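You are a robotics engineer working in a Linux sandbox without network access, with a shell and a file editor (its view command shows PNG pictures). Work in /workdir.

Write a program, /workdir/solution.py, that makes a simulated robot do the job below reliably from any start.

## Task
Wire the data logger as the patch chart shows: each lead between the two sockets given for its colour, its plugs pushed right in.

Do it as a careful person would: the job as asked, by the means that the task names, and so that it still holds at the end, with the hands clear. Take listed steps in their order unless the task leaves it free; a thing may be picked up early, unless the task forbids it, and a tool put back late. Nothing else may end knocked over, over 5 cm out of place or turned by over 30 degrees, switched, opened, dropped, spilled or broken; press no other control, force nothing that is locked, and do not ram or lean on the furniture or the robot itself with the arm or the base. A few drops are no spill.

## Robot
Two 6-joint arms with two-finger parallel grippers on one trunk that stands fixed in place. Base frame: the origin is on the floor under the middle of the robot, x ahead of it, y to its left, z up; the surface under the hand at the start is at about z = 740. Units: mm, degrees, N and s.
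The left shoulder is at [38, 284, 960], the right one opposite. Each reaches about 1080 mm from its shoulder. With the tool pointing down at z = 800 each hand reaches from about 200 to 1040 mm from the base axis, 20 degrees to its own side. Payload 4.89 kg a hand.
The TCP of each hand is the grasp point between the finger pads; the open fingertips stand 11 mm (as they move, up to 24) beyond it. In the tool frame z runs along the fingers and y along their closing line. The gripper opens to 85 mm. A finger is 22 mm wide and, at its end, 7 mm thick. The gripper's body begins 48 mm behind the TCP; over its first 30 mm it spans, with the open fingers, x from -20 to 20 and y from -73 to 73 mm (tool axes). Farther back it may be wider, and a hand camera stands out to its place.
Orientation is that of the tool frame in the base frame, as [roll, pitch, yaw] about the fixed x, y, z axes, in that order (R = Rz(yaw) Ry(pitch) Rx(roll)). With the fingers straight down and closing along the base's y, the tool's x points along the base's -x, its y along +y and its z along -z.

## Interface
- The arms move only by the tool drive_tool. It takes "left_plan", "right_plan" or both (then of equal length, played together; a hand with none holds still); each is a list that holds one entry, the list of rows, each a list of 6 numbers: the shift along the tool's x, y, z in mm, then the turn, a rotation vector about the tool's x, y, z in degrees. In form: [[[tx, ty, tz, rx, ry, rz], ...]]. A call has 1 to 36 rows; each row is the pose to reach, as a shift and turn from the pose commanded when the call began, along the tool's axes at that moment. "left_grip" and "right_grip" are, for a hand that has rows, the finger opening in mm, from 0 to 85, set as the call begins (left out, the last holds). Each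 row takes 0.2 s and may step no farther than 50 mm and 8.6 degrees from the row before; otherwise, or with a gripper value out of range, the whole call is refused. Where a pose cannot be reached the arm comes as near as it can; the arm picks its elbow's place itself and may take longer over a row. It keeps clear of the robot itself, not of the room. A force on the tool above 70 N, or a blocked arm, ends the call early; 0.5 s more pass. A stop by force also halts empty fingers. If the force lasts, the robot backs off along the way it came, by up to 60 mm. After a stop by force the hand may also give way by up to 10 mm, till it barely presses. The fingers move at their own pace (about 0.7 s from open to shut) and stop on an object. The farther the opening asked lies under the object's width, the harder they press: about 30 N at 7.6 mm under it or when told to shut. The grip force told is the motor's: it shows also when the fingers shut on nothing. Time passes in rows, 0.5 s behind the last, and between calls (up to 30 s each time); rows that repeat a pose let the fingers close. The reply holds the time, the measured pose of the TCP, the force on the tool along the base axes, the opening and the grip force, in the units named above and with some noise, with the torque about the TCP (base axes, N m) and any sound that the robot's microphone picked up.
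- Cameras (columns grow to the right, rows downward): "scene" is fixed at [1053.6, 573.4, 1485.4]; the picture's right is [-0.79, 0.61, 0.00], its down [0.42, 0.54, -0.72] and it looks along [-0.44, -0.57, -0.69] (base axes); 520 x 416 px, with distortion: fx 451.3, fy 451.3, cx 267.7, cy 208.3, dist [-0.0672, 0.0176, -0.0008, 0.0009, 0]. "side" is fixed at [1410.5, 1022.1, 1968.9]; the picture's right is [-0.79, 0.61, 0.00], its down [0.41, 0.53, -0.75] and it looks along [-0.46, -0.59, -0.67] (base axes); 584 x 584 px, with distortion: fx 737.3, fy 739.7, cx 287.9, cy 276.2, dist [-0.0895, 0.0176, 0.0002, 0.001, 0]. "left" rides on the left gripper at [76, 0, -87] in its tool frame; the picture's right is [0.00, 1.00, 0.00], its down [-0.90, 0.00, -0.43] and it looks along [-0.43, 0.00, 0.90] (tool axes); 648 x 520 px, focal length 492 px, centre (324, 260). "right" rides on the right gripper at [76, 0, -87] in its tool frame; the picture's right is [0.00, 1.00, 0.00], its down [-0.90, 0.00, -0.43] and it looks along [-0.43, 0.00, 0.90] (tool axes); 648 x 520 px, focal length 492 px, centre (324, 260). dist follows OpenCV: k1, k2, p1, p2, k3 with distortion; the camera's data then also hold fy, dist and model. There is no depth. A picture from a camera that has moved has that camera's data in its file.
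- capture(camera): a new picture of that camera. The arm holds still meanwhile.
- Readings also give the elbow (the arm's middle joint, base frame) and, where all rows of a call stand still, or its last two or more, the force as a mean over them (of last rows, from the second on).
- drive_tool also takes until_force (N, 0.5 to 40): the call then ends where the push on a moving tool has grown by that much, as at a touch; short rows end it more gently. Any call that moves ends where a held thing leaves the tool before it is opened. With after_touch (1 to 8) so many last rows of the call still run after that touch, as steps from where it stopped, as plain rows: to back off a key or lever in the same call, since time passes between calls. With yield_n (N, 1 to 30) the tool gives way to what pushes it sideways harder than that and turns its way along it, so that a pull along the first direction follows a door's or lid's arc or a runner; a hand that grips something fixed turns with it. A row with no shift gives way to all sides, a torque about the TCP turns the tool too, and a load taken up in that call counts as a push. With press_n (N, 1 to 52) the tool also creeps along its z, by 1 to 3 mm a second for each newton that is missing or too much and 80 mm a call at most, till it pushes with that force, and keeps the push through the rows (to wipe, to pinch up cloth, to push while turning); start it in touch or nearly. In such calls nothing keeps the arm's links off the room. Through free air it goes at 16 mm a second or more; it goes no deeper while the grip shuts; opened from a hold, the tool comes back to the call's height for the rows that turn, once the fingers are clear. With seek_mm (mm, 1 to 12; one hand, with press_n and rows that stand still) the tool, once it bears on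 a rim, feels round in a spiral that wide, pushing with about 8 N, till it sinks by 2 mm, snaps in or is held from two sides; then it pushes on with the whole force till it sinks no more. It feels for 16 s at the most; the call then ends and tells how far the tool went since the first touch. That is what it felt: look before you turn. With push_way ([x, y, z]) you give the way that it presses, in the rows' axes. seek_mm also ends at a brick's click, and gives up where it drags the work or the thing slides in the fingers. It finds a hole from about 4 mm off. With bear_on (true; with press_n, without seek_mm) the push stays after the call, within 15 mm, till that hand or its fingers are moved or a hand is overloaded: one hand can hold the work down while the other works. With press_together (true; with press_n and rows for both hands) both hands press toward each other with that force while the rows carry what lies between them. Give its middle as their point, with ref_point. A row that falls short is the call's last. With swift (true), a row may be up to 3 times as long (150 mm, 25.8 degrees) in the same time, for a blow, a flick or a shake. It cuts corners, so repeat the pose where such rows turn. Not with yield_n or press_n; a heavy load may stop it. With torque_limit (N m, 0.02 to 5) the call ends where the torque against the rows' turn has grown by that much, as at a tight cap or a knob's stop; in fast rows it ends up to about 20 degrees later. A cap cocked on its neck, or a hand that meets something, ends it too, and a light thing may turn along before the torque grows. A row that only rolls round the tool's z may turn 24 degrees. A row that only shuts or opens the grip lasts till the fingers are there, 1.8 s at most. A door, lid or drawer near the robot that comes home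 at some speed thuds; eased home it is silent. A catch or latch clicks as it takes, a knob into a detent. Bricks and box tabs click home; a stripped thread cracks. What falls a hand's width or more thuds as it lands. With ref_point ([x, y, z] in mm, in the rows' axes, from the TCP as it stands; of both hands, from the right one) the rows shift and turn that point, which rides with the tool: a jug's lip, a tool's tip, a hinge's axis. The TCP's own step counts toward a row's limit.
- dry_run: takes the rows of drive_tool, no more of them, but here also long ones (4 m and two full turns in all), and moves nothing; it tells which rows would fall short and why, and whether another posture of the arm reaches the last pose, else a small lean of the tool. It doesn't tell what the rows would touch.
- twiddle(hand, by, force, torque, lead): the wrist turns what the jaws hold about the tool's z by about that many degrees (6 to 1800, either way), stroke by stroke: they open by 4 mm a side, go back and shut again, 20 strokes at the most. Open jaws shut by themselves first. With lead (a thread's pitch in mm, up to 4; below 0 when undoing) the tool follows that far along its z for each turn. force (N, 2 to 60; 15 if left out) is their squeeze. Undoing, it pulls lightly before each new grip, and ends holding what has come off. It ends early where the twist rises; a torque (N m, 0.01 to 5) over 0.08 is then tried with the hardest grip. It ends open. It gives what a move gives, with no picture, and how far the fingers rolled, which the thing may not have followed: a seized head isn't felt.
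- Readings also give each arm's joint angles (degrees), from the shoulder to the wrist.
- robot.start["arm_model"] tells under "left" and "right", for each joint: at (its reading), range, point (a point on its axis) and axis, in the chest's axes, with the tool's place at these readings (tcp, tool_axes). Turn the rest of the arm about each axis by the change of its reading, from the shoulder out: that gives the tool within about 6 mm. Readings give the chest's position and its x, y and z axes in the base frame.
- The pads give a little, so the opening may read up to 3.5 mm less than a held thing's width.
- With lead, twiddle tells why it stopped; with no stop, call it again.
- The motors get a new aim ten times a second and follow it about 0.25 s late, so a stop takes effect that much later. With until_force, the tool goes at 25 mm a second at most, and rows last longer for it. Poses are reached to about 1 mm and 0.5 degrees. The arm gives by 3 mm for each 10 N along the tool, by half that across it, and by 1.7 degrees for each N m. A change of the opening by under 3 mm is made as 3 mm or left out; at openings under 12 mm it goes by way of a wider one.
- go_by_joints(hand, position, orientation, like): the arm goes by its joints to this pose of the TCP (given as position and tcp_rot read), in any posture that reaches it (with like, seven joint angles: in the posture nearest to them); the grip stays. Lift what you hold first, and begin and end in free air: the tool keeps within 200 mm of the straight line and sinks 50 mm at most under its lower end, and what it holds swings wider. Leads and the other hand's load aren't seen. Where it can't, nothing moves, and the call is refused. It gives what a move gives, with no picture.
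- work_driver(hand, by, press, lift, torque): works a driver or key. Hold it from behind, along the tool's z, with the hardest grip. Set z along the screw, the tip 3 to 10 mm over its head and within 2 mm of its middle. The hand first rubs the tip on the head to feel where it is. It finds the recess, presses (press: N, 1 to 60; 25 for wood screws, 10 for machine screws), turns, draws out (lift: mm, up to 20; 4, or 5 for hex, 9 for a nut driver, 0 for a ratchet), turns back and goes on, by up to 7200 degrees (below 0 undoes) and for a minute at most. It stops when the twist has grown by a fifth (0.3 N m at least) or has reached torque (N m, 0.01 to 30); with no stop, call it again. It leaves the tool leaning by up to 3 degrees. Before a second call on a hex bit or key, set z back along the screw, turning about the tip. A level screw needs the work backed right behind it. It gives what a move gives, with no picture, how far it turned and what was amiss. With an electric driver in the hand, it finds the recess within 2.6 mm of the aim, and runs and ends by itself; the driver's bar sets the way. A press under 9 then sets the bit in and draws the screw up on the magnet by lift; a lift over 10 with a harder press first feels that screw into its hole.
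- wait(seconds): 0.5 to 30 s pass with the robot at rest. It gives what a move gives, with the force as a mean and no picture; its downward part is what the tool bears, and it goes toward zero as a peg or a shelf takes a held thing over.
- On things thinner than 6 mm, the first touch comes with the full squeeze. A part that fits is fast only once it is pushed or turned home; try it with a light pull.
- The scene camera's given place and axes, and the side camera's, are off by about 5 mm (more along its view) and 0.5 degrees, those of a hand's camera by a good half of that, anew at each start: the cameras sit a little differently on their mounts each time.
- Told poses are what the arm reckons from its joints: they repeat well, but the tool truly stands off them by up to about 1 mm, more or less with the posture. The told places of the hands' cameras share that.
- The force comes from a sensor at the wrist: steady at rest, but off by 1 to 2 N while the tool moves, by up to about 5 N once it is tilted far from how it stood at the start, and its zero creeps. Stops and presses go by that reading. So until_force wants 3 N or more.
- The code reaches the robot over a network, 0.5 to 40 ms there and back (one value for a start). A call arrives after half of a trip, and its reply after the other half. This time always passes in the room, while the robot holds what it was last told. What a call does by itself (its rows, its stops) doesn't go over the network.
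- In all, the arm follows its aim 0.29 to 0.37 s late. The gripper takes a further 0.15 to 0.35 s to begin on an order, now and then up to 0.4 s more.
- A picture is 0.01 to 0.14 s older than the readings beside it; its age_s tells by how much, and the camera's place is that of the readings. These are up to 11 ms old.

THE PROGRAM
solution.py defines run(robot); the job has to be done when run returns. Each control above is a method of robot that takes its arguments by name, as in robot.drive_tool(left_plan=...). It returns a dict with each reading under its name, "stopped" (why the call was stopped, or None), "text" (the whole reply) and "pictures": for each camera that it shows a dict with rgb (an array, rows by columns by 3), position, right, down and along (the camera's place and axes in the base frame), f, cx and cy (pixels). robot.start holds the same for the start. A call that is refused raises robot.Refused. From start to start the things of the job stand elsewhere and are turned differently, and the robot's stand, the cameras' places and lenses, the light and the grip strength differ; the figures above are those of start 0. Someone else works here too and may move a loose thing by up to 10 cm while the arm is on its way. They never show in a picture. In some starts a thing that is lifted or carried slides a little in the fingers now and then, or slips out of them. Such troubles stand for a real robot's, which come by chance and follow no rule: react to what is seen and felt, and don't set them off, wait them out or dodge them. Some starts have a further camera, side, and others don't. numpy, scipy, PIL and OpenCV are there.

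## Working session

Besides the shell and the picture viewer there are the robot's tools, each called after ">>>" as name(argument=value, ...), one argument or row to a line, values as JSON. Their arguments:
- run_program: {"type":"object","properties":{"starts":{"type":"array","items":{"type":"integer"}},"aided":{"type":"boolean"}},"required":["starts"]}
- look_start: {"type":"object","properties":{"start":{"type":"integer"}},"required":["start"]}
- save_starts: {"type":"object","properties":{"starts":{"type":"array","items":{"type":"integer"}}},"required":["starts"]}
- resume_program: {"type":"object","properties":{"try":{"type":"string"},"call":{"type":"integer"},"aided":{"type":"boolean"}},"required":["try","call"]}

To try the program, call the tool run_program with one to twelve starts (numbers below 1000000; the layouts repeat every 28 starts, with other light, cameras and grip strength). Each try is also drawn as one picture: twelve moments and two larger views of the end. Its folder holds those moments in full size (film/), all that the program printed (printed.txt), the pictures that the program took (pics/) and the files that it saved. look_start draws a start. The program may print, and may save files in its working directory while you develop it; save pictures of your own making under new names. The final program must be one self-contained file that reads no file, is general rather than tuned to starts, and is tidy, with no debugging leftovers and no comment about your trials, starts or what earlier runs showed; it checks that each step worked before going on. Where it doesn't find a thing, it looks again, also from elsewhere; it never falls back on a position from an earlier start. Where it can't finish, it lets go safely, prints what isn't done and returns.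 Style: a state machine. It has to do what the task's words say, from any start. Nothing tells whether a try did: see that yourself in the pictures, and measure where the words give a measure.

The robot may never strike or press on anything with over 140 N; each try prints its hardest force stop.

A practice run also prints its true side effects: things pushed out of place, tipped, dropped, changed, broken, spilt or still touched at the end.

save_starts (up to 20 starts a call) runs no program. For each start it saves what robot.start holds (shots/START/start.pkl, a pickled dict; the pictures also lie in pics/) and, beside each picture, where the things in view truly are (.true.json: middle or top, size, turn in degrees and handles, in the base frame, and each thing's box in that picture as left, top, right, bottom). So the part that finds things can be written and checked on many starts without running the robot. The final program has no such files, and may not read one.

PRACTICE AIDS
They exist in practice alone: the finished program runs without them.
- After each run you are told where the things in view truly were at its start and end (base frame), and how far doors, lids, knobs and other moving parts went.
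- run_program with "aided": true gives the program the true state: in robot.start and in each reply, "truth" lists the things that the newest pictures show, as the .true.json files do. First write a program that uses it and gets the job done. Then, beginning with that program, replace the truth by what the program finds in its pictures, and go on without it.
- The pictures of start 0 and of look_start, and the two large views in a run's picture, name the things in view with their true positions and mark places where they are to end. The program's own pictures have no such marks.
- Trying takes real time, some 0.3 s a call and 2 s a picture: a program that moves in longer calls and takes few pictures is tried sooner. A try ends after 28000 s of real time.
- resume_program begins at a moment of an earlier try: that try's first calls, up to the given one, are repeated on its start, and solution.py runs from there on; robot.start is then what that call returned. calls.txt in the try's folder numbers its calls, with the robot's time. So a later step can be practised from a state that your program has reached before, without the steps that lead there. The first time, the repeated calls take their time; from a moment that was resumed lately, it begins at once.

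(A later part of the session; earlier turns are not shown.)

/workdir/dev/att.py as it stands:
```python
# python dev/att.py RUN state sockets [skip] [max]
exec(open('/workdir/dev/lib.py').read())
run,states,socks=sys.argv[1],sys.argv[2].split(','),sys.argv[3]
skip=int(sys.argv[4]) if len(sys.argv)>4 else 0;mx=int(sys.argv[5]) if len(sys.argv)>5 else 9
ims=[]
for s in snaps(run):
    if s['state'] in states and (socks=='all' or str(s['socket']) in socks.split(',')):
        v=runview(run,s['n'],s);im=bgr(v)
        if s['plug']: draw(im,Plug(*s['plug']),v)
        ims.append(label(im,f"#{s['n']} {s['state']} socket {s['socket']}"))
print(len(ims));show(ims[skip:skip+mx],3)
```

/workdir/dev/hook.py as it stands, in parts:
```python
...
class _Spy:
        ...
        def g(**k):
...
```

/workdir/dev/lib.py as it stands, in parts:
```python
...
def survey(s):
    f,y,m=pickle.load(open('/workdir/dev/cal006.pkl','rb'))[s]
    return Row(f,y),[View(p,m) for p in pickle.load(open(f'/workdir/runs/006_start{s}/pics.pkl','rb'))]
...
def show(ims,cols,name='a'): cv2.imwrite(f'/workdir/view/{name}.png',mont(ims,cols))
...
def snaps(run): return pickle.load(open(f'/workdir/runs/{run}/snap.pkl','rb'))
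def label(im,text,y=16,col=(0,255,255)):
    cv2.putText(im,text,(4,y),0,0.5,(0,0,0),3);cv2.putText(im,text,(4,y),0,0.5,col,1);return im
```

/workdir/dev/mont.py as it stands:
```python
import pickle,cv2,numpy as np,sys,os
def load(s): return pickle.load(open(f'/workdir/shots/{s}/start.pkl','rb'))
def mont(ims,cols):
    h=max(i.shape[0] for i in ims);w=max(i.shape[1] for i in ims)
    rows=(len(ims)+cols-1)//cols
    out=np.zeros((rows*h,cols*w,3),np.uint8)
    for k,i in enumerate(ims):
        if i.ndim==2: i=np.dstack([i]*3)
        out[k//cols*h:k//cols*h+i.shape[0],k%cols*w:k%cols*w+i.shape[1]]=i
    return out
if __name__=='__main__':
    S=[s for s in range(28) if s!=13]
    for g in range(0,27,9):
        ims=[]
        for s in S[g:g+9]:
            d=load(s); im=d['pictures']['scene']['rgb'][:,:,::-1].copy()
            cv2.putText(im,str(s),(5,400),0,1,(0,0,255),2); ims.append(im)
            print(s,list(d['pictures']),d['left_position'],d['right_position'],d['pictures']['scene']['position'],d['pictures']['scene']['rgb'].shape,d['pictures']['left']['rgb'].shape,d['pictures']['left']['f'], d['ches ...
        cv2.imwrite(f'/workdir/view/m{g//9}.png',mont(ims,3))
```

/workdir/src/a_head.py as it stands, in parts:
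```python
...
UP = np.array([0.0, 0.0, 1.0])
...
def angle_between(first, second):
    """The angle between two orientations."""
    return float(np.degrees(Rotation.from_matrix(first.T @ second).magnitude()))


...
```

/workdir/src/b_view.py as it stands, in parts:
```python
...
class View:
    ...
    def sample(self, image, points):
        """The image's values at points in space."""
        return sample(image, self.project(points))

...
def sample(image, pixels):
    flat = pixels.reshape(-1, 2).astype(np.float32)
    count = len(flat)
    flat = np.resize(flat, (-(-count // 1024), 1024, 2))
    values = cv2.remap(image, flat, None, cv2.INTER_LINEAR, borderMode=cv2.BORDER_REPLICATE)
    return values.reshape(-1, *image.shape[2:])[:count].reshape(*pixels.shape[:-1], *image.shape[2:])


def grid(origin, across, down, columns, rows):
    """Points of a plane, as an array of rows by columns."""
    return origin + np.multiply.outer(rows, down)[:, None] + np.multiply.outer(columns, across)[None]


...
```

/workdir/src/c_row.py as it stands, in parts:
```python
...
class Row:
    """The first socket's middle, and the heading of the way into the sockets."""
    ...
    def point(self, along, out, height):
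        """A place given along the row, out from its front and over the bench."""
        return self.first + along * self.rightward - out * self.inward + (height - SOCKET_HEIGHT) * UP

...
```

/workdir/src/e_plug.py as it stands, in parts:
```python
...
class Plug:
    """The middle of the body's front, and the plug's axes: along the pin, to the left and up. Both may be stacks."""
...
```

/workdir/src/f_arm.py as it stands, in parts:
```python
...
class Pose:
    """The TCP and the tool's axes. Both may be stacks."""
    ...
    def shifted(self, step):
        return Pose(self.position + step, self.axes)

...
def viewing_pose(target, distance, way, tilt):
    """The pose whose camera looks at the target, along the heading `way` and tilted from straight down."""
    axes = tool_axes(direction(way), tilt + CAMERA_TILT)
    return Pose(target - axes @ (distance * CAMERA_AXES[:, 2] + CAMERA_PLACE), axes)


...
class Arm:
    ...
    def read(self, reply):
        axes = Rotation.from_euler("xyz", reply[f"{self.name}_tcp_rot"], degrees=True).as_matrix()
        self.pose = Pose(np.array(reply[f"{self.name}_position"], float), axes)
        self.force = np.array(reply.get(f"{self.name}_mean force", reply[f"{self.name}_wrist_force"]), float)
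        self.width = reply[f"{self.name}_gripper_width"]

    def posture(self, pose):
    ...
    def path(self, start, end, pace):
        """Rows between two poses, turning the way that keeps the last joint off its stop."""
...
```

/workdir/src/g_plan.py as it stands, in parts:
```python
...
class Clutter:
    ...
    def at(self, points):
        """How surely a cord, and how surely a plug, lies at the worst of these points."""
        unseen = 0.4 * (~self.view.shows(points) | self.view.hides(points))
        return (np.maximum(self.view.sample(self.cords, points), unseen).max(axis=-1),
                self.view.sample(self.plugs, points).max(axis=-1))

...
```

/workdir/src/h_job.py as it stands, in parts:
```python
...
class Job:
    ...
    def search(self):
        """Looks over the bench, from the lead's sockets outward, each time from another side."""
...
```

View /workdir/view/a.png

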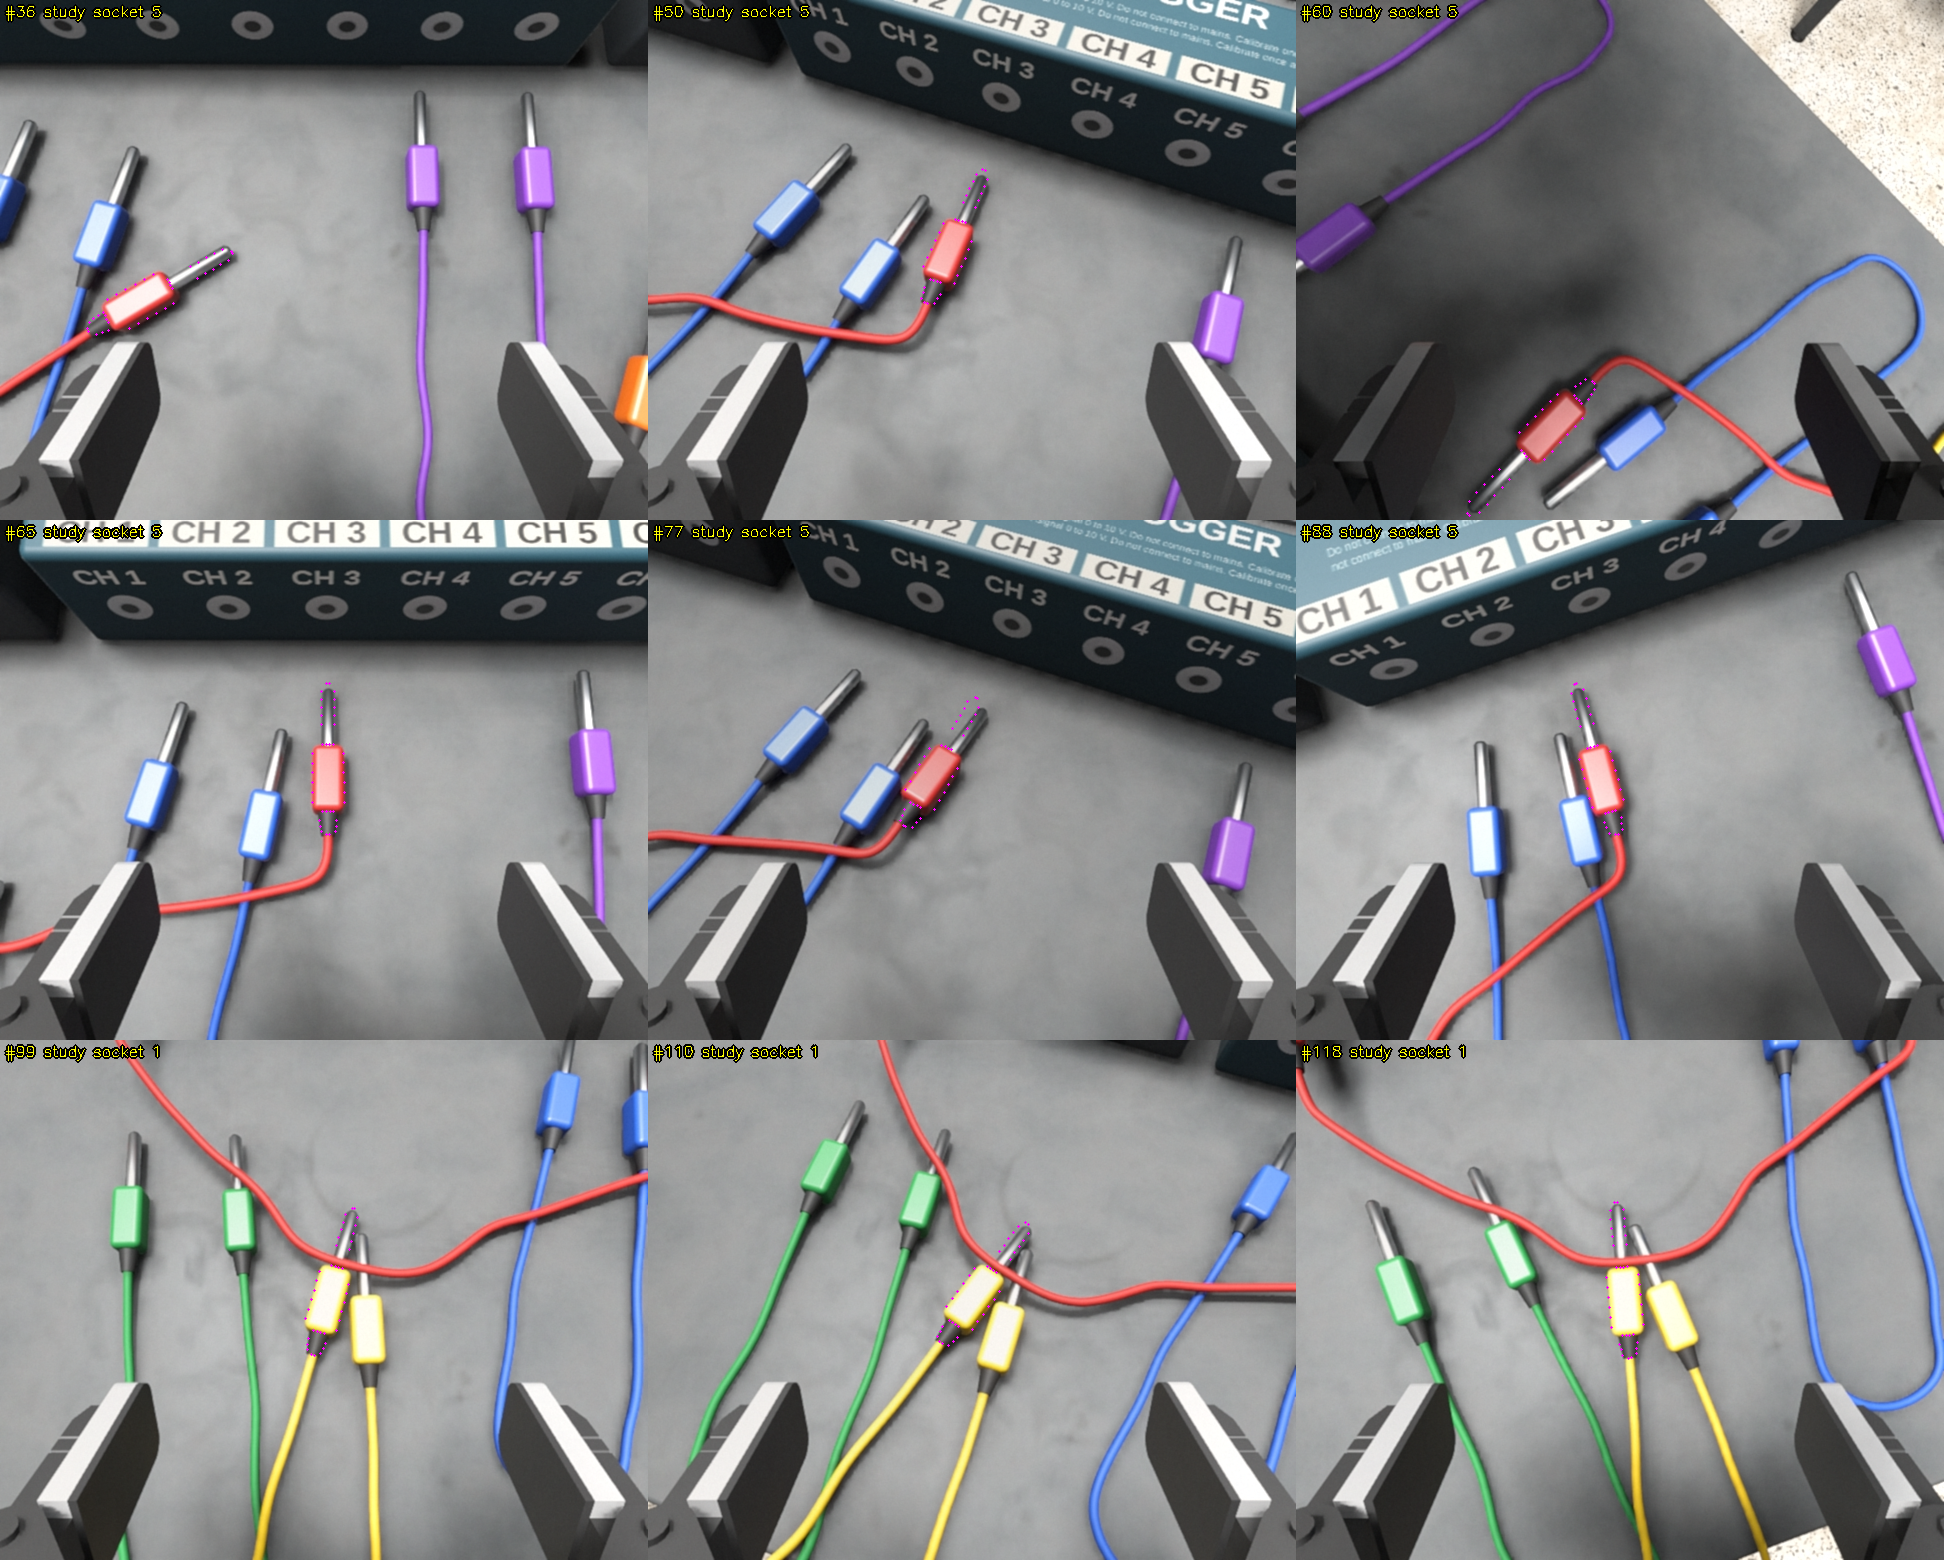

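```bash
cd /workdir && cat > dev/sum.py <<'E'
import sys,re
for run in sys.argv[1:]:
    txt=open(f'/workdir/runs/{run}/log.txt').read()
    print(run)
    for a in txt.split('=== socket ')[1:]:
        head=a.split('\n')[0];g=re.findall(r'(left|right) Grasp\((.*?)\) direct (\w)',a)
        n=re.search(r'#(\d+)',a)
        st=re.findall(r'\n\[(\w+)\]',a)
        out=[]
        for name,body in re.findall(r'\n\[(\w+)\][^\n]*((?:\n [^\n]*)*)',a):
            for l in body.split('\n'):
                if 'stopped' in l and name not in('enter',): out.append(name[:5]+'!z'+re.search(r'\[[-\d.]+, [-\d.]+, ([\d.]+)\]',l).group(1)+('' if 'changed by' in l else ' '+l[l.index('stopped'):][8:70]))
                if "grip': 0.0" in l: out.append('w'+re.search(r' w ([\d.]+)',l).group(1))
                if 'heard' in l: out.append(l.split('heard:')[1].strip()[:12])
        print(head.replace('attempt ',''),'#'+(n.group(1) if n else ''),g[-1][0][0] if g else '',re.sub(r'[a-z]+=','',g[-1][1]) if g else '',g[-1][2] if g else '',*out,'->',st[-2] if len(st)>1 else '')
E
python dev/sum.py 009_start0 009_start1; grep -n -B6 -A3 "above 70\|70 N" runs/009_start1/log.txt | cut -c1-220 | head -30; sed -n 58,59p runs/009_start0/calls.txt
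```

```text
009_start0
0 red 1 #14 l -21, 30, 0, 0, 1.3 T w14.1 snap -> check
5 red 1 #35 l 16, 30, 0, 0, 1.3 F w6.5 -> let_go
5 red 2 #49 l -46, 40, 180, -14, 1.3 F grip!z779.8 -> let_go
5 red 3 #58 l -21, 20, 30, 14, 5.0 F -> approach
5 red 4 #64 l 16, 20, -15, 0, 1.3 F w6.5 -> let_go
5 red 5 #76 l -25, 20, 45, 14, 5.0 F w0.0 -> let_go
5 red 6 #87 l 16, 50, -15, 14, 1.3 F w0.0 -> let_go
1 yellow 1 #96 l -46, 40, 160, 14, 1.3 F -> let_go
1 yellow 2 #109 l -25, 30, 15, 0, 5.0 T grip!z779.2 -> let_go
1 yellow 3 #117 l -46, 50, 160, 14, 1.3 F -> let_go
1 yellow 4 #128 l -25, 20, 15, 0, 5.0 T grip!z778.7 -> let_go
1 yellow 5 #136 l -25, 30, 0, 0, 5.0 T grip!z779.3 -> let_go
1 yellow 6 #144 l -21, 20, 0, 0, 1.3 T grip!z779.3 -> let_go
4 yellow 1 #152 l -46, 30, 0, 0, 1.3 F w3.2 -> let_go
4 yellow 2 #164 l -21, 20, 0, 0, 1.3 T w14.1 snap -> check
2 green 1 #183 l -21, 30, 0, 0, 1.3 T w14.1 snap -> check
7 green 1 #202 l -25, 50, -160, -14, 5.0 F w2.9 -> let_go
7 green 2 #211 l -21, 30, 0, 0, 1.3 T grip!z772.1 -> let_go
7 green 3 #219 l -21, 20, 0, 0, 5.0 T w2.9 -> let_go
7 green 4 #230 l -25, 40, 0, 0, 1.3 T w14.1 snap -> check
3 blue 1 #250 l -46, 30, 0, 0, 1.3 F w2.5 lift!z786.0 in row 13 (left hand): the held thing left the tool; the comma -> let_go
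3 blue 2 #264 l -46, 20, 0, 0, 1.3 F w2.9 -> let_go
3 blue 3 #277 l -21, 40, 0, 0, 1.3 T w14.1 snap -> check
6 blue 1 #301 l -25, 30, 0, -14, 5.0 F w14.4 -> let_go
6 blue 2 #314 l -21, 20, 15, 14, 5.0 F -> approach
6 blue 3 #319 l -12, 50, 15, -14, 5.0 F w14.8 -> let_go
6 blue 4 #331 l -21, 20, 0, 0, 1.3 T w14.1 snap -> check
10 purple 1 #351 l -21, 30, 0, 0, 1.3 T w14.1 snap -> check
11 purple 1 #375 l -21, 30, 0, 0, 5.0 T grip!z775.8 -> let_go
11 purple 2 #383 l -12, 40, 180, 0, 5.0 F grip!z785.0 -> let_go
11 purple 3 #391 l -25, 20, 0, 0, 5.0 T grip!z786.7 -> let_go
11 purple 4 #399 l -46, 8, 0, 0, 1.3 F w8.0 -> let_go
11 purple 5 #413 l -21, 30, 0, 0, 1.3 T w14.1 snap -> check
8 orange 1 #437 l -21, 30, 0, 0, 5.0 T w14.1 snap -> check
12 orange 1 #459 l -21, 30, 0, 0, 1.3 T w14.1 snap -> check
9 grey 1 #477 l -21, 30, 0, 0, 1.3 T w14.1 snap -> check
13 grey 1 #499 l -21, 30, 0, 0, 1.3 T w14.1 snap -> check
5 red 7 #518 l -21, 40, 0, 0, 5.0 T -> approach
5 red 8 #523 l -21, 20, -15, 0, 1.3 T w14.1 snap -> check
1 yellow 7 #544 l -21, 30, 0, 0, 5.0 T -> let_go
1 yellow 8 #555 l -25, 20, 0, 0, 5.0 T -> approach
1 yellow 9 #560 l -25, 20, 0, 0, 5.0 T -> let_go
1 yellow 10 #571 l -21, 40, 0, 0, 5.0 T -> let_go
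1 yellow 11 #582 l -25, 30, 0, 0, 5.0 T -> approach
1 yellow 12 #587 l -12, 50, 0, 14, 1.3 F -> let_go
1 yellow 12 #598    -> inspect
009_start1
0 red 1 #14 l -21, 30, 0, 0, 1.3 T w14.0 snap -> check
5 red 1 #35 l -21, 30, 0, 0, 1.3 T w14.0 snap -> check
1 yellow 1 #56 l -21, 30, 0, 0, 1.3 T w14.0 snap -> check
4 yellow 1 #78 l -12, 30, 15, 0, 1.3 F w14.0 lift!z770.3 in row 3 (left hand): the held thing left the tool; the comman put_d!z773.5 -> let_go
4 yellow 2 #94 l -25, 40, 0, 0, 5.0 T grip!z785.0 -> let_go
4 yellow 3 #102 l -21, 40, 0, 0, 5.0 T grip!z786.9 -> let_go
4 yellow 4 #110 l -46, 20, 0, 14, 1.3 F w0.4 -> let_go
4 yellow 5 #119 l -25, 30, 0, 0, 5.0 T grip!z788.2 -> let_go
4 yellow 6 #127 l -46, 50, 0, 14, 1.3 F w1.3 -> let_go
2 green 1 #138 l -21, 30, 0, 0, 1.3 T w14.0 snap -> check
7 green 1 #168 l -46, 30, 0, 0, 1.3 F w2.4 lift!z778.0 in row 9 (left hand): the held thing left the tool; the comman put_d!z779.0 -> let_go
7 green 2 #182 l -21, 20, 0, 0, 5.0 T -> let_go
7 green 3 #190 l -25, 40, -30, 0, 5.0 T w14.8 lift!z774.2 put_d!z776.5 -> let_go
7 green 4 #205 l -21, 50, -15, 0, 5.0 F grip!z780.7 -> let_go
7 green 5 #213 l -25, 30, -15, -14, 5.0 F w0.0 -> let_go
7 green 6 #224 l -25, 30, -30, -14, 5.0 F grip!z784.7 -> let_go
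3 blue 1 #232 l -21, 30, 0, 0, 5.0 T w14.0 snap -> check
6 blue 1 #253 l -21, 30, 0, 0, 5.0 T w14.0 snap -> check
10 purple 1 #274 l -21, 30, 0, 0, 1.3 T w14.0 snap -> check
11 purple 1 #292 l -25, 40, 0, 0, 5.0 T w14.0 snap -> check
8 orange 1 #313 l -21, 30, 0, 0, 5.0 T w14.0 carry!z840.9 -> let_go
8 orange 2 #329 l -25, 20, 0, 0, 5.0 T study!z840.1 in row 5 (left hand): the force on the tool passed its limit a w14.0 carry!z839.1 -> let_go
8 orange 3 #345 l -46, 40, 0, 0, 1.3 F w2.8 lift!z769.5 -> let_go
8 orange 4 #358 l 16, 50, 0, 14, 1.3 F grip!z774.1 -> let_go
8 orange 5 #366 l -21, 30, 0, 0, 1.3 T w14.0 carry!z835.3 -> let_go
8 orange 6 #381 l -25, 20, 0, 0, 1.3 T w14.0 carry!z835.4 -> let_go
12 orange 1 #397 l -21, 30, 0, 0, 5.0 T w14.0 snap -> check
9 grey 1 #419 l -21, 30, 0, 0, 1.3 T w14.0 snap -> check
13 grey 1 #439 l -21, 30, 0, 0, 1.3 T w14.0 snap -> check
4 yellow 7 #461 l -46, 30, -30, 0, 1.3 F grip!z788.6 -> let_go
4 yellow 8 #495 l -25, 40, 180, 0, 5.0 F -> approach
4 yellow 9 #503 l -46, 20, -15, 0, 1.3 F grip!z794.9 -> let_go
4 yellow 10 #511 l -46, 50, 0, 0, 1.3 F grip!z789.0 -> let_go
4 yellow 11 #681 l 16, 40, 180, -14, 1.3 F grip!z789.2 -> let_go
4 yellow 12 #729 l -12, 40, -15, -14, 1.3 F grip!z777.3 -> let_go
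7 green 7 #737 l -21, 30, 0, 0, 5.0 T grip!z776.1 -> let_go
7 green 8 #745 l -25, 20, 0, 0, 5.0 T grip!z775.4 -> let_go
7 green 9 #753 l -25, 40, -15, -14, 5.0 F w14.8 put_d!z807.6 in row 3 (left hand): the held thing left the tool; the comman put_d!z779.1 -> let_go
7 green 10 #765 l -21, 30, -15, 0, 5.0 T w2.8 -> let_go
7 green 11 #776 l 16, 50, -30, -14, 1.3 F w2.4 lift!z770.2 put_d!z770.8 -> let_go
7 green 12 #790 l -46, 20, 0, 0, 1.3 F grip!z777.4 -> let_go
8 orange 7 #798 l -21, 30, 0, 0, 5.0 T w14.0 snap -> check
8 orange 7 #818    -> inspect
58 115.8 s drive_tool
59 116.7 s drive_tool
```

```bash
cd /workdir && awk '/#313 /,/#345 /' runs/009_start1/log.txt | grep -v cpu | cut -c1-230; awk '/#78 /,/#94 /' runs/009_start1/log.txt | grep -v cpu | cut -c1-230;  python dev/att.py 009_start1 study 4,7,8 0 9
```

```text
   #313 t546.8 l rows7 {'left_grip': 85.0} [454.5, 104.9, 846.7] f [-0.6, -0.4, -0.7] w 85.3 0.1 
   #314 capture
   left Grasp(along=-21, pitch=30, yaw=0, roll=0, lift=5.0) direct True crossings [] [452.9  35.5 746.9] -92 
[approach] t=546.8
   #315 t549.7 l rows5 {'left_grip': 26.0} [454.9, 78.2, 833.2] f [0.2, -0.5, -0.7] w 26.5 0.2 
   #316 capture
   [453.2  35.8 746.8] 
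[grip] t=549.7
   #317 t551.0 l rows2  [453.3, 69.6, 795.4] f [-0.4, -0.4, -0.2] w 26.5 0.1 
   #318 t553.1 l rows7 {'until_force': 7} [454.7, 62.0, 770.6] f [-0.2, -0.6, -0.8] w 26.5 0.1 
   #319 t554.2 l rows2  [453.7, 63.2, 771.4] f [-0.4, -0.7, -0.7] w 26.5 0.1 
   #320 t555.3 l rows2  [453.0, 62.5, 770.5] f [0.0, -0.4, -0.7] w 26.5 0.1 
   #321 t557.2 l rows4 {'left_grip': 0.0} [453.0, 62.5, 770.6] f [-0.08, -0.22, -0.39] w 14.0 37.8 
   #322 capture
   held [11.6 -0.6 35. ] [48.9 -1.2 29.8]  rowshift [-0.1  0.2 -0.1]
[lift] t=557.2
   #323 t561.4 l rows12 {'until_force': 14} [453.0, 62.4, 843.1] f [-0.6, -0.3, -1.8] w 14.0 37.6 
[carry] t=561.4
   #324 t568.8 l rows21 {'until_force': 14} [598.4, 5.8, 840.9] f [-3.9, -1.1, -2.7] w 14.0 37.5 stopped in row 18 (left hand): the force on the tool changed by as much as 
[put_down] t=568.8
   #325 t576.9 l rows23 {'until_force': 14} [437.9, 67.3, 839.4] f [3.2, -8.0, -6.8] w 14.0 38.0 
   #326 t580.6 l rows15 {'until_force': 7} [437.6, 72.2, 773.5] f [0.1, -0.2, -0.6] w 14.0 38.1 
[let_go] t=580.6
   #327 t582.5 l rows4 {'left_grip': 26.0} [437.7, 72.1, 773.5] f [0.13, -0.07, -0.55] w 26.0 0.1 
   #328 t584.5 l rows6  [437.6, 83.2, 831.9] f [0.4, -21.3, -11.3] w 25.6 0.1 
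[choose] t=584.5
=== socket 8 orange attempt 2
[study] t=584.5
   #329 t586.2 l rows6 {'left_grip': 85.0} [430.1, 92.5, 840.1] f [-1.2, -20.7, -12.3] w 75.2 0.0 stopped in row 5 (left hand): the force on the tool passed its limit at 85 
   #330 capture
   left Grasp(along=-25, pitch=20, yaw=0, roll=0, lift=5.0) direct True crossings [] [439.6  42.3 746.8] -97 
[approach] t=586.2
   #331 t589.5 l rows7 {'left_grip': 26.0} [448.3, 90.4, 839.8] f [0.5, -4.1, -2.4] w 26.5 0.2 
   #332 capture
   [437.6  41.8 746.3] 
[grip] t=589.5
   #333 t590.9 l rows3  [441.3, 76.8, 795.7] f [-0.2, -0.1, -0.3] w 26.5 0.0 
   #334 t593.0 l rows7 {'until_force': 7} [442.1, 71.4, 770.8] f [0.1, 0.4, -0.7] w 26.5 0.2 
   #335 t594.1 l rows2  [442.1, 71.5, 770.9] f [-0.3, 0.2, -0.4] w 26.5 0.0 
   #336 t595.2 l rows2  [440.8, 71.7, 770.7] f [-0.1, 0.0, -0.6] w 26.5 0.2 
   #337 t597.3 l rows4 {'left_grip': 0.0} [440.8, 71.9, 770.7] f [-0.07, -0.07, -0.62] w 14.0 37.5 
   #338 capture
   held [19.6  0.2 33.2] [53.3  0.8 21.1]  rowshift [0. 0. 0.]
[lift] t=597.3
   #339 t601.5 l rows12 {'until_force': 14} [440.8, 71.6, 843.5] f [-0.1, -0.2, -1.3] w 14.0 38.4 
[carry] t=601.5
   #340 t609.6 l rows22 {'until_force': 14} [601.5, 7.1, 839.1] f [-0.3, -0.7, -4.1] w 14.0 37.7 stopped in row 19 (left hand): the force on the tool changed by as much as 
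[put_down] t=609.6
   #341 t617.1 l rows22 {'until_force': 14} [438.5, 26.8, 839.8] f [0.4, -0.6, -0.9] w 14.0 38.1 
   #342 t620.8 l rows15 {'until_force': 7} [439.2, 26.7, 771.1] f [0.0, -0.8, -0.7] w 14.0 37.2 
[let_go] t=620.8
   #343 t622.7 l rows4 {'left_grip': 26.0} [439.3, 26.7, 771.1] f [-0.13, -0.57, -0.49] w 26.0 0.0 
   #344 t624.6 l rows6  [439.1, 39.7, 834.4] f [0.1, 0.0, -1.0] w 26.0 0.1 
[choose] t=624.6
=== socket 8 orange attempt 3
[study] t=624.6
   #345 t626.8 l rows7 {'left_grip': 85.0} [454.0, 48.6, 853.1] f [-0.3, -0.6, -1.4] w 85.3 0.1 
   #78 t147.2 l rows8 {'left_grip': 85.0} [794.5, 106.9, 888.0] f [-1.16, 0.36, -0.28] w 85.3 0.1 
   #79 capture
[study] t=147.2
   #80 t150.3 l rows7 {'left_grip': 85.0} [914.5, 63.6, 846.3] f [-0.1, 0.8, -0.6] w 85.3 0.1 
   #81 capture
   left Grasp(along=-12, pitch=30, yaw=15, roll=0, lift=1.3) direct False crossings [-33. -32. -31. -30.] [913.1  -1.2 747. ] -98 ERR [-3.8  0.3 -0. ] yaw 0.4 tilt est 0.0 true 0 at [913.0, 0.0, 747.0]
[approach] t=150.3
   #82 t153.3 l rows5 {'left_grip': 31.4} [911.7, 32.7, 829.9] f [-0.1, 0.4, -0.5] w 31.2 0.2 
   #83 capture
   [912.4  -4.9 746.6] ERR [-0.1  0.1 -0.3] yaw 0.1 tilt est -1.0 true 0 at [913.0, 0.0, 747.0]
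[grip] t=153.3
   #84 t154.8 l rows3  [912.6, 19.1, 790.6] f [-0.6, -0.1, 0.2] w 31.2 0.0 
   #85 t156.7 l rows6 {'until_force': 7} [914.0, 12.9, 769.6] f [-0.8, 0.3, 5.5] w 31.2 0.3 
   #86 t157.8 l rows2  [913.0, 12.2, 768.1] f [-1.1, 1.1, 8.1] w 31.6 1.3 
   #87 t158.9 l rows2  [913.4, 12.1, 767.9] f [-1.2, -0.1, 8.1] w 31.6 0.7 
   #88 t161.0 l rows4 {'left_grip': 0.0} [912.5, 12.0, 768.5] f [-4.08, -0.18, 9.67] w 14.0 37.5 
   held [ 3.8 -1.3 27.6] [49.  -0.4 29.6] ERR [ 0.2  2.  -0.3] yaw 15.1 tilt est -1.0 true 0 at [913.0, 0.0, 747.0] rowshift [ 0.4 -0.1  0. ]
[lift] t=161.0
   #89 t162.3 l rows7 {'until_force': 14} [913.1, 12.3, 770.3] f [0.3, 0.1, -0.1] w 14.8 37.4 stopped in row 3 (left hand): the held thing left the tool; the commanded p stopped in row 3 (left hand): the held thing left the tool; 
[put_down] t=162.3
   #90 t165.0 l rows7 {'until_force': 14} [885.4, -15.1, 779.1] f [11.8, -1.6, -1.0] w 15.3 37.4 
   #91 t166.5 l rows4 {'until_force': 7} [886.2, -15.3, 773.5] f [8.7, -1.8, 0.3] w 14.8 38.2 stopped in row 4 (left hand): the force on the tool changed by as much as w
[let_go] t=166.5
   #92 t169.7 l rows4 {'left_grip': 31.4} [888.4, -15.4, 775.3] f [-0.33, 0.29, -0.58] w 32.1 0.1 
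   #93 t171.6 l rows6  [884.6, 1.8, 835.0] f [-0.2, -0.1, -0.7] w 32.1 0.0 
[choose] t=171.6
=== socket 4 yellow attempt 2
[study] t=171.6
   #94 t173.7 l rows7 {'left_grip': 85.0} [864.2, 45.4, 843.1] f [0.0, 0.1, 0.0] w 85.3 0.1 
70
```

View /workdir/view/a.png

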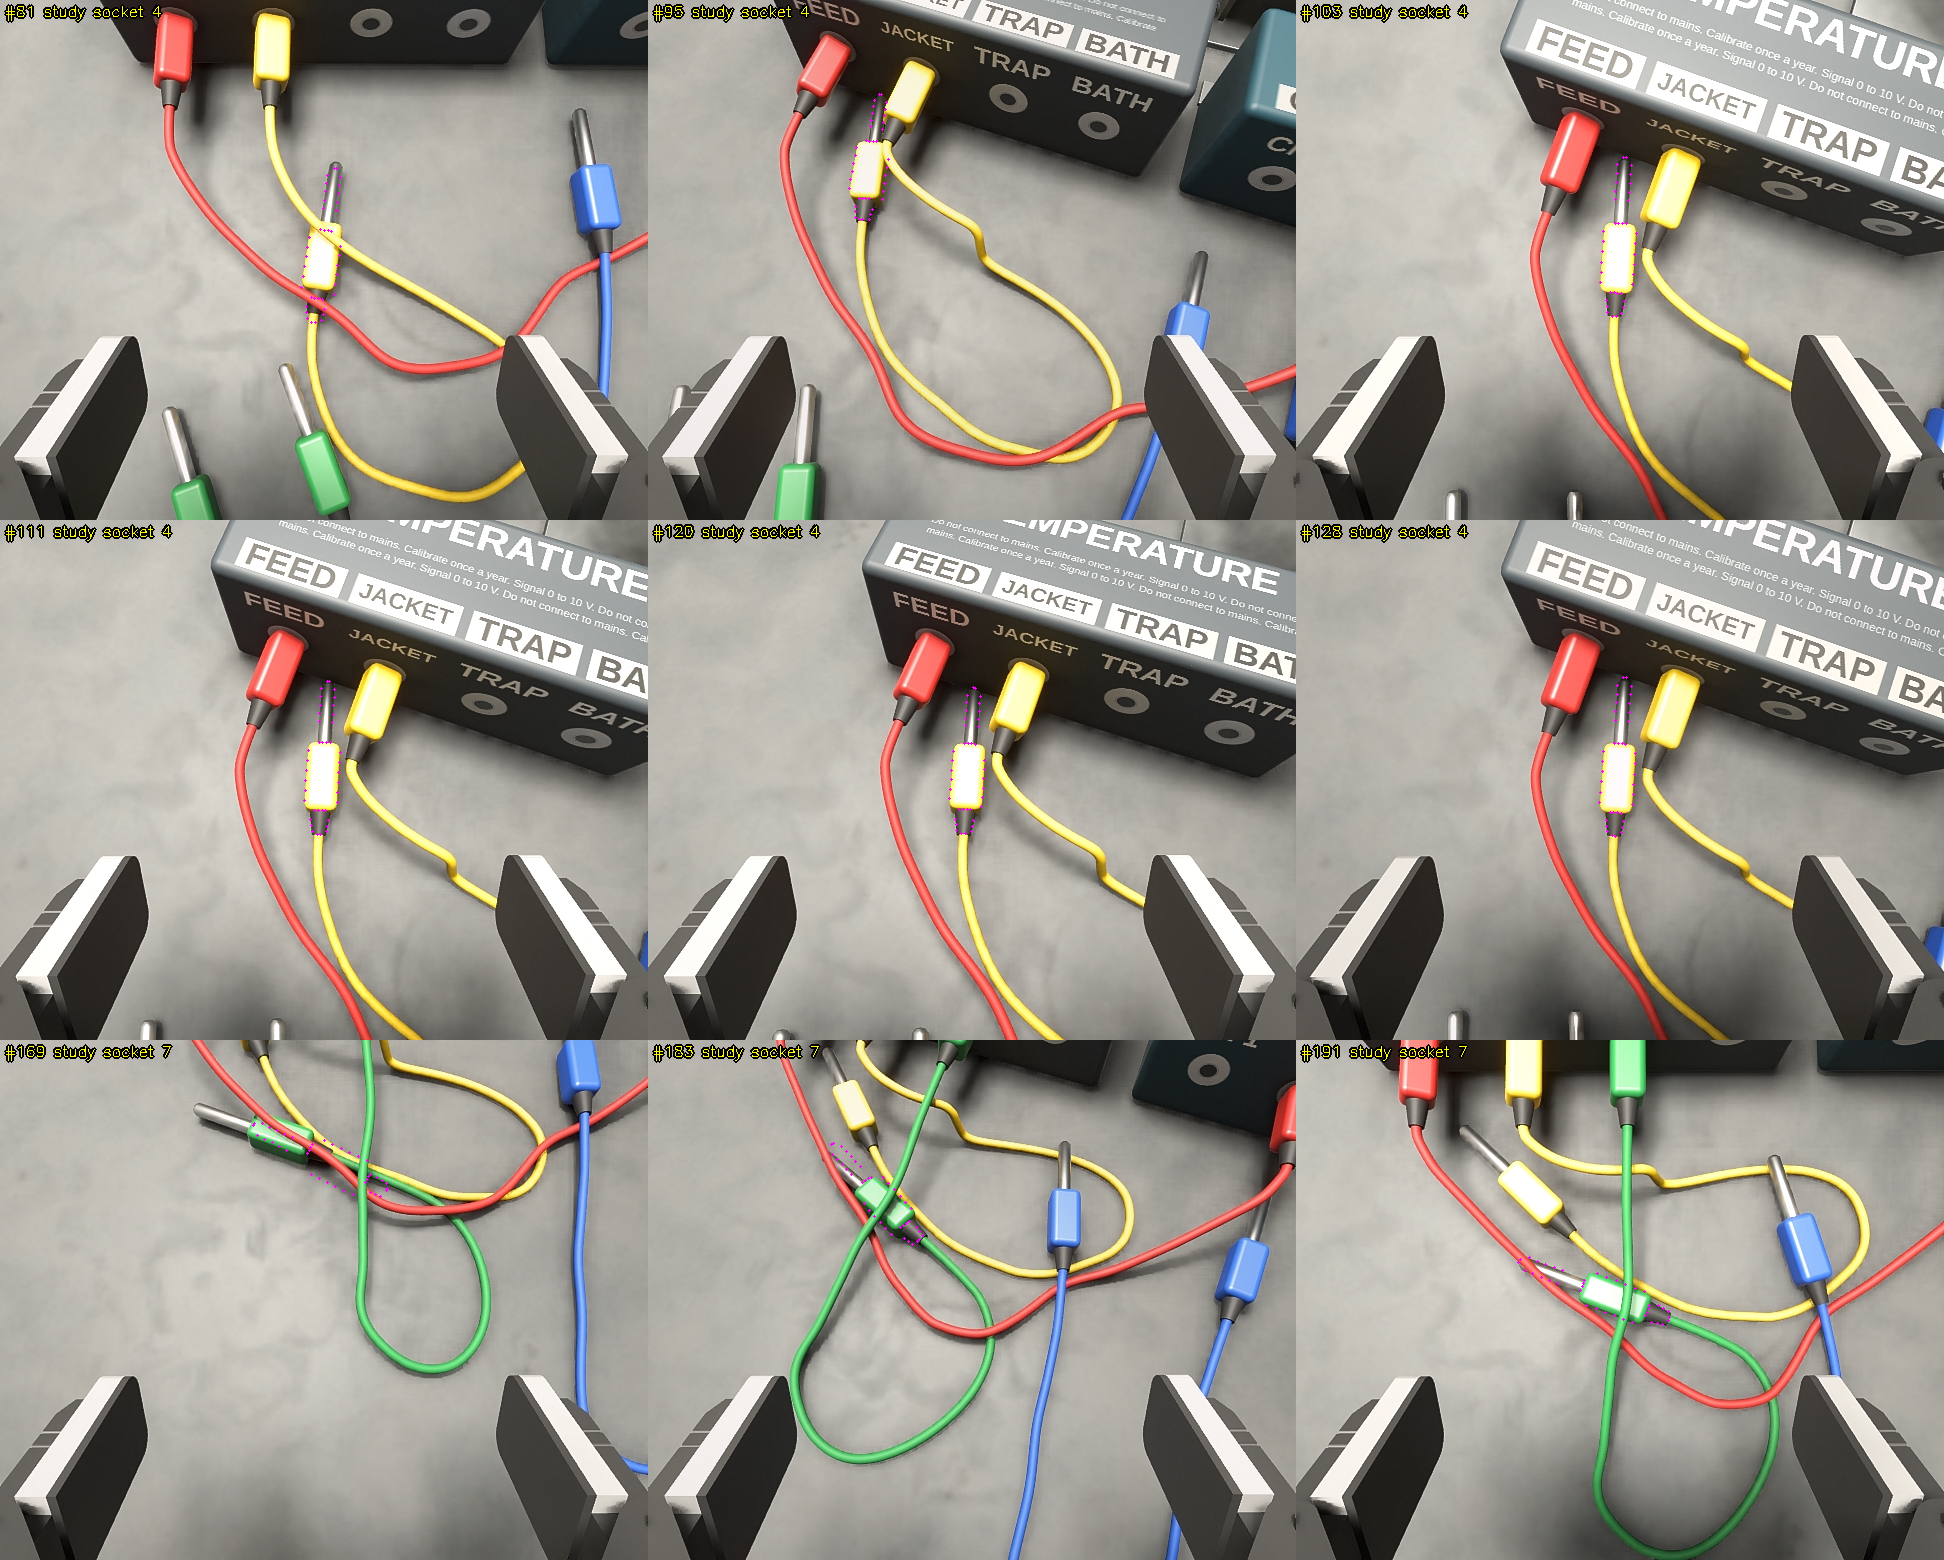

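```bash
cd /workdir && python dev/att.py 009_start1 study,approach,grip 8 0 9
```

```text
21
```

View /workdir/view/a.png

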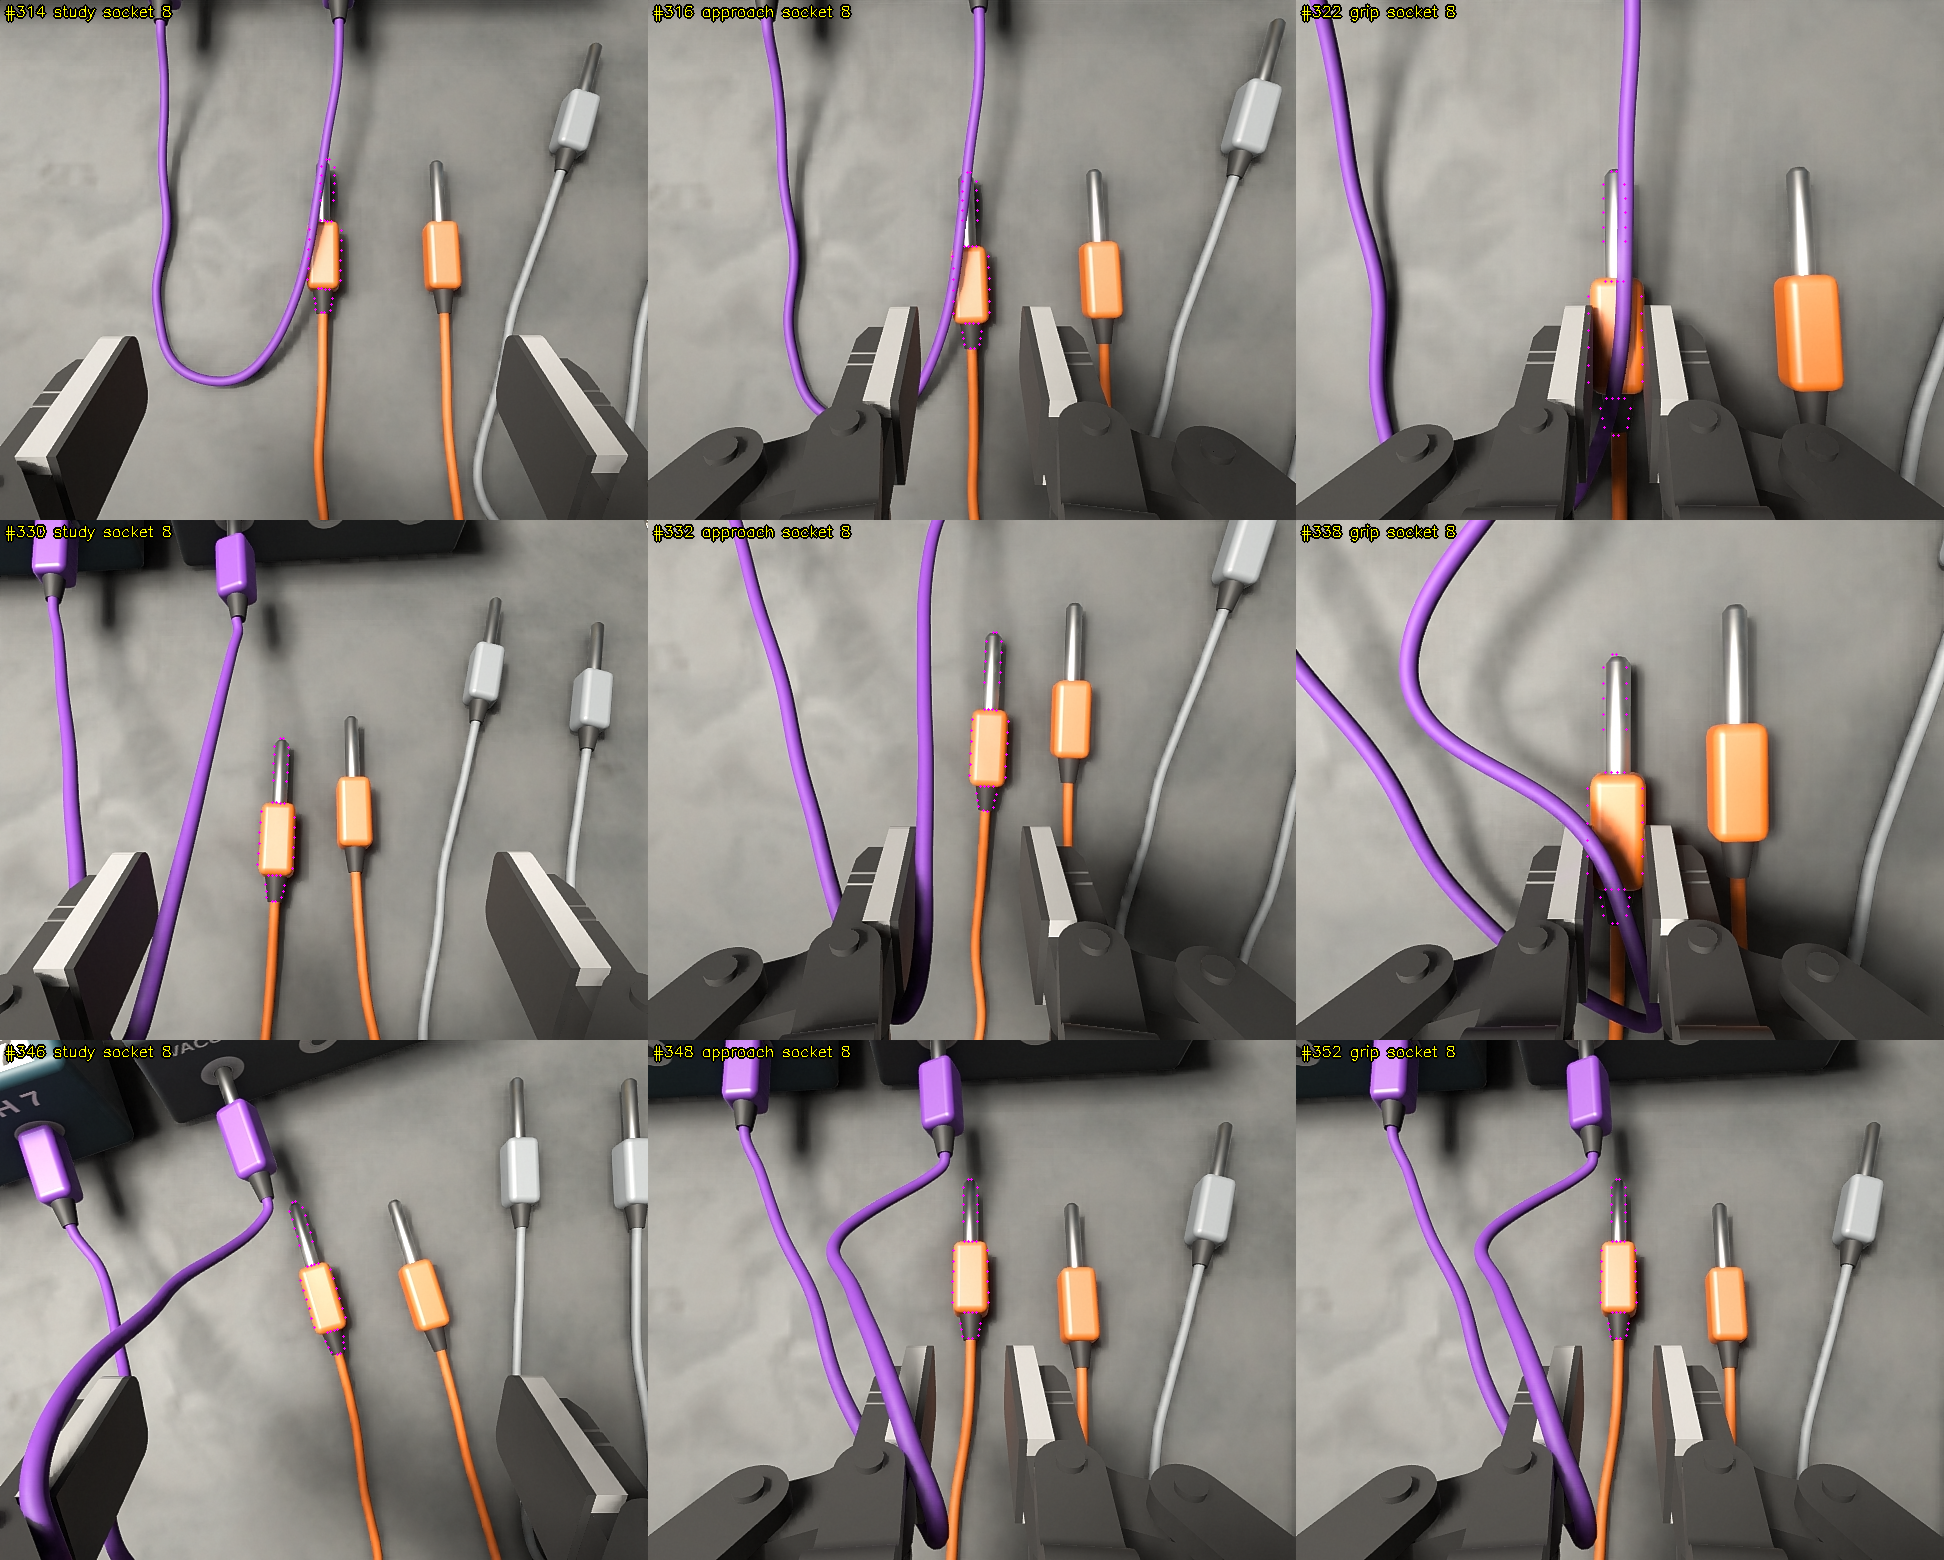

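```bash
cd /workdir && cat > dev/t.py <<'E'
exec(open('/workdir/dev/lib.py').read())
class Rb: start=load(0)
L=Arm(Rb,'left')
S=snaps('009_start0')
a=[s for s in S if s['n']==57][0];st=Pose(*a['pose'])
row=Row(*a['row']);pl=Plug(*a['plug'])
end=viewing_pose(pl.at(-15),220,row.yaw-20,5)
up=lambda p:p.shifted(UP*max(855-p.position[2],0))
rows=[r for s,e in ((st,up(st)),(up(st),up(end)),(up(end),end)) for r in L.path(s,e,40)]
print([ (round(float(L.posture(r).twist)),round(float(L.posture(r).lean),2),round(angle_between(st.axes,r.axes))) for r in rows])
print(L.posture(st).twist,L.posture(end).twist)
# top views from the scene camera to see the bench edge
ims=[]
for s in (0,1,2,3,4,5,6,7,8,9,10,17):
    d=load(s);p=d['pictures']['scene']
    f=None
    if s in (4,7,20,26,8,1,17,22): row,_=survey(s)
    elif s==0: row=Row(np.array([978.,-88,772]),-90)
    else:
        _,f,y,m=pickle.load(open(f'/workdir/runs/008_start{s}/pics.pkl','rb'));row=Row(f,y)
    pts=grid(row.point(0,0,0),row.rightward,-row.inward,np.arange(-200,800,1.6),np.arange(-100,450,1.6))
    loc=(pts-p['position'])@np.column_stack([p['right'],p['down'],p['along']])
    px=cv2.projectPoints(loc.reshape(-1,3),np.zeros(3),np.zeros(3),np.array([[p['f'],0,p['cx']],[0,p.get('fy',p['f']),p['cy']],[0,0,1]]),np.array(p['dist']))[0].reshape(*pts.shape[:2],2)
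    im=sample(p['rgb'].astype('f4'),px)[:,:,::-1].astype(np.uint8).copy()
    for o in (0,200,300): cv2.line(im,(0,int((o+100)/1.6)),(700,int((o+100)/1.6)),(0,255,255),1)
    ims.append(label(im,f'{s} {row.first.round()}'))
show(ims,3)
E
python dev/t.py; sed -n 56,62p runs/009_start0/calls.txt
```

```text
[(43, 0.63, 0), (36, 0.6, 7), (29, 0.57, 14), (23, 0.53, 21), (17, 0.48, 28), (11, 0.43, 34), (6, 0.38, 41), (1, 0.32, 48), (-3, 0.27, 55), (-8, 0.21, 62), (-12, 0.15, 68), (-16, 0.08, 75), (-20, 0.02, 82), (-24, 0.04, 88), (-28, 0.09, 95), (-32, 0.15, 101), (-36, 0.2, 108), (-41, 0.26, 114), (-46, 0.31, 121), (-51, 0.35, 127), (-56, 0.39, 134), (-62, 0.43, 140), (-68, 0.46, 147), (-74, 0.48, 154), (-81, 0.5, 160), (-81, 0.5, 160)]
43.13883256857598 -80.87362743441344
56 111.6 s drive_tool
57 113.5 s drive_tool
58 115.8 s drive_tool
59 116.7 s drive_tool
60 116.7 s capture
61 119.9 s drive_tool
62 121.6 s drive_tool
```

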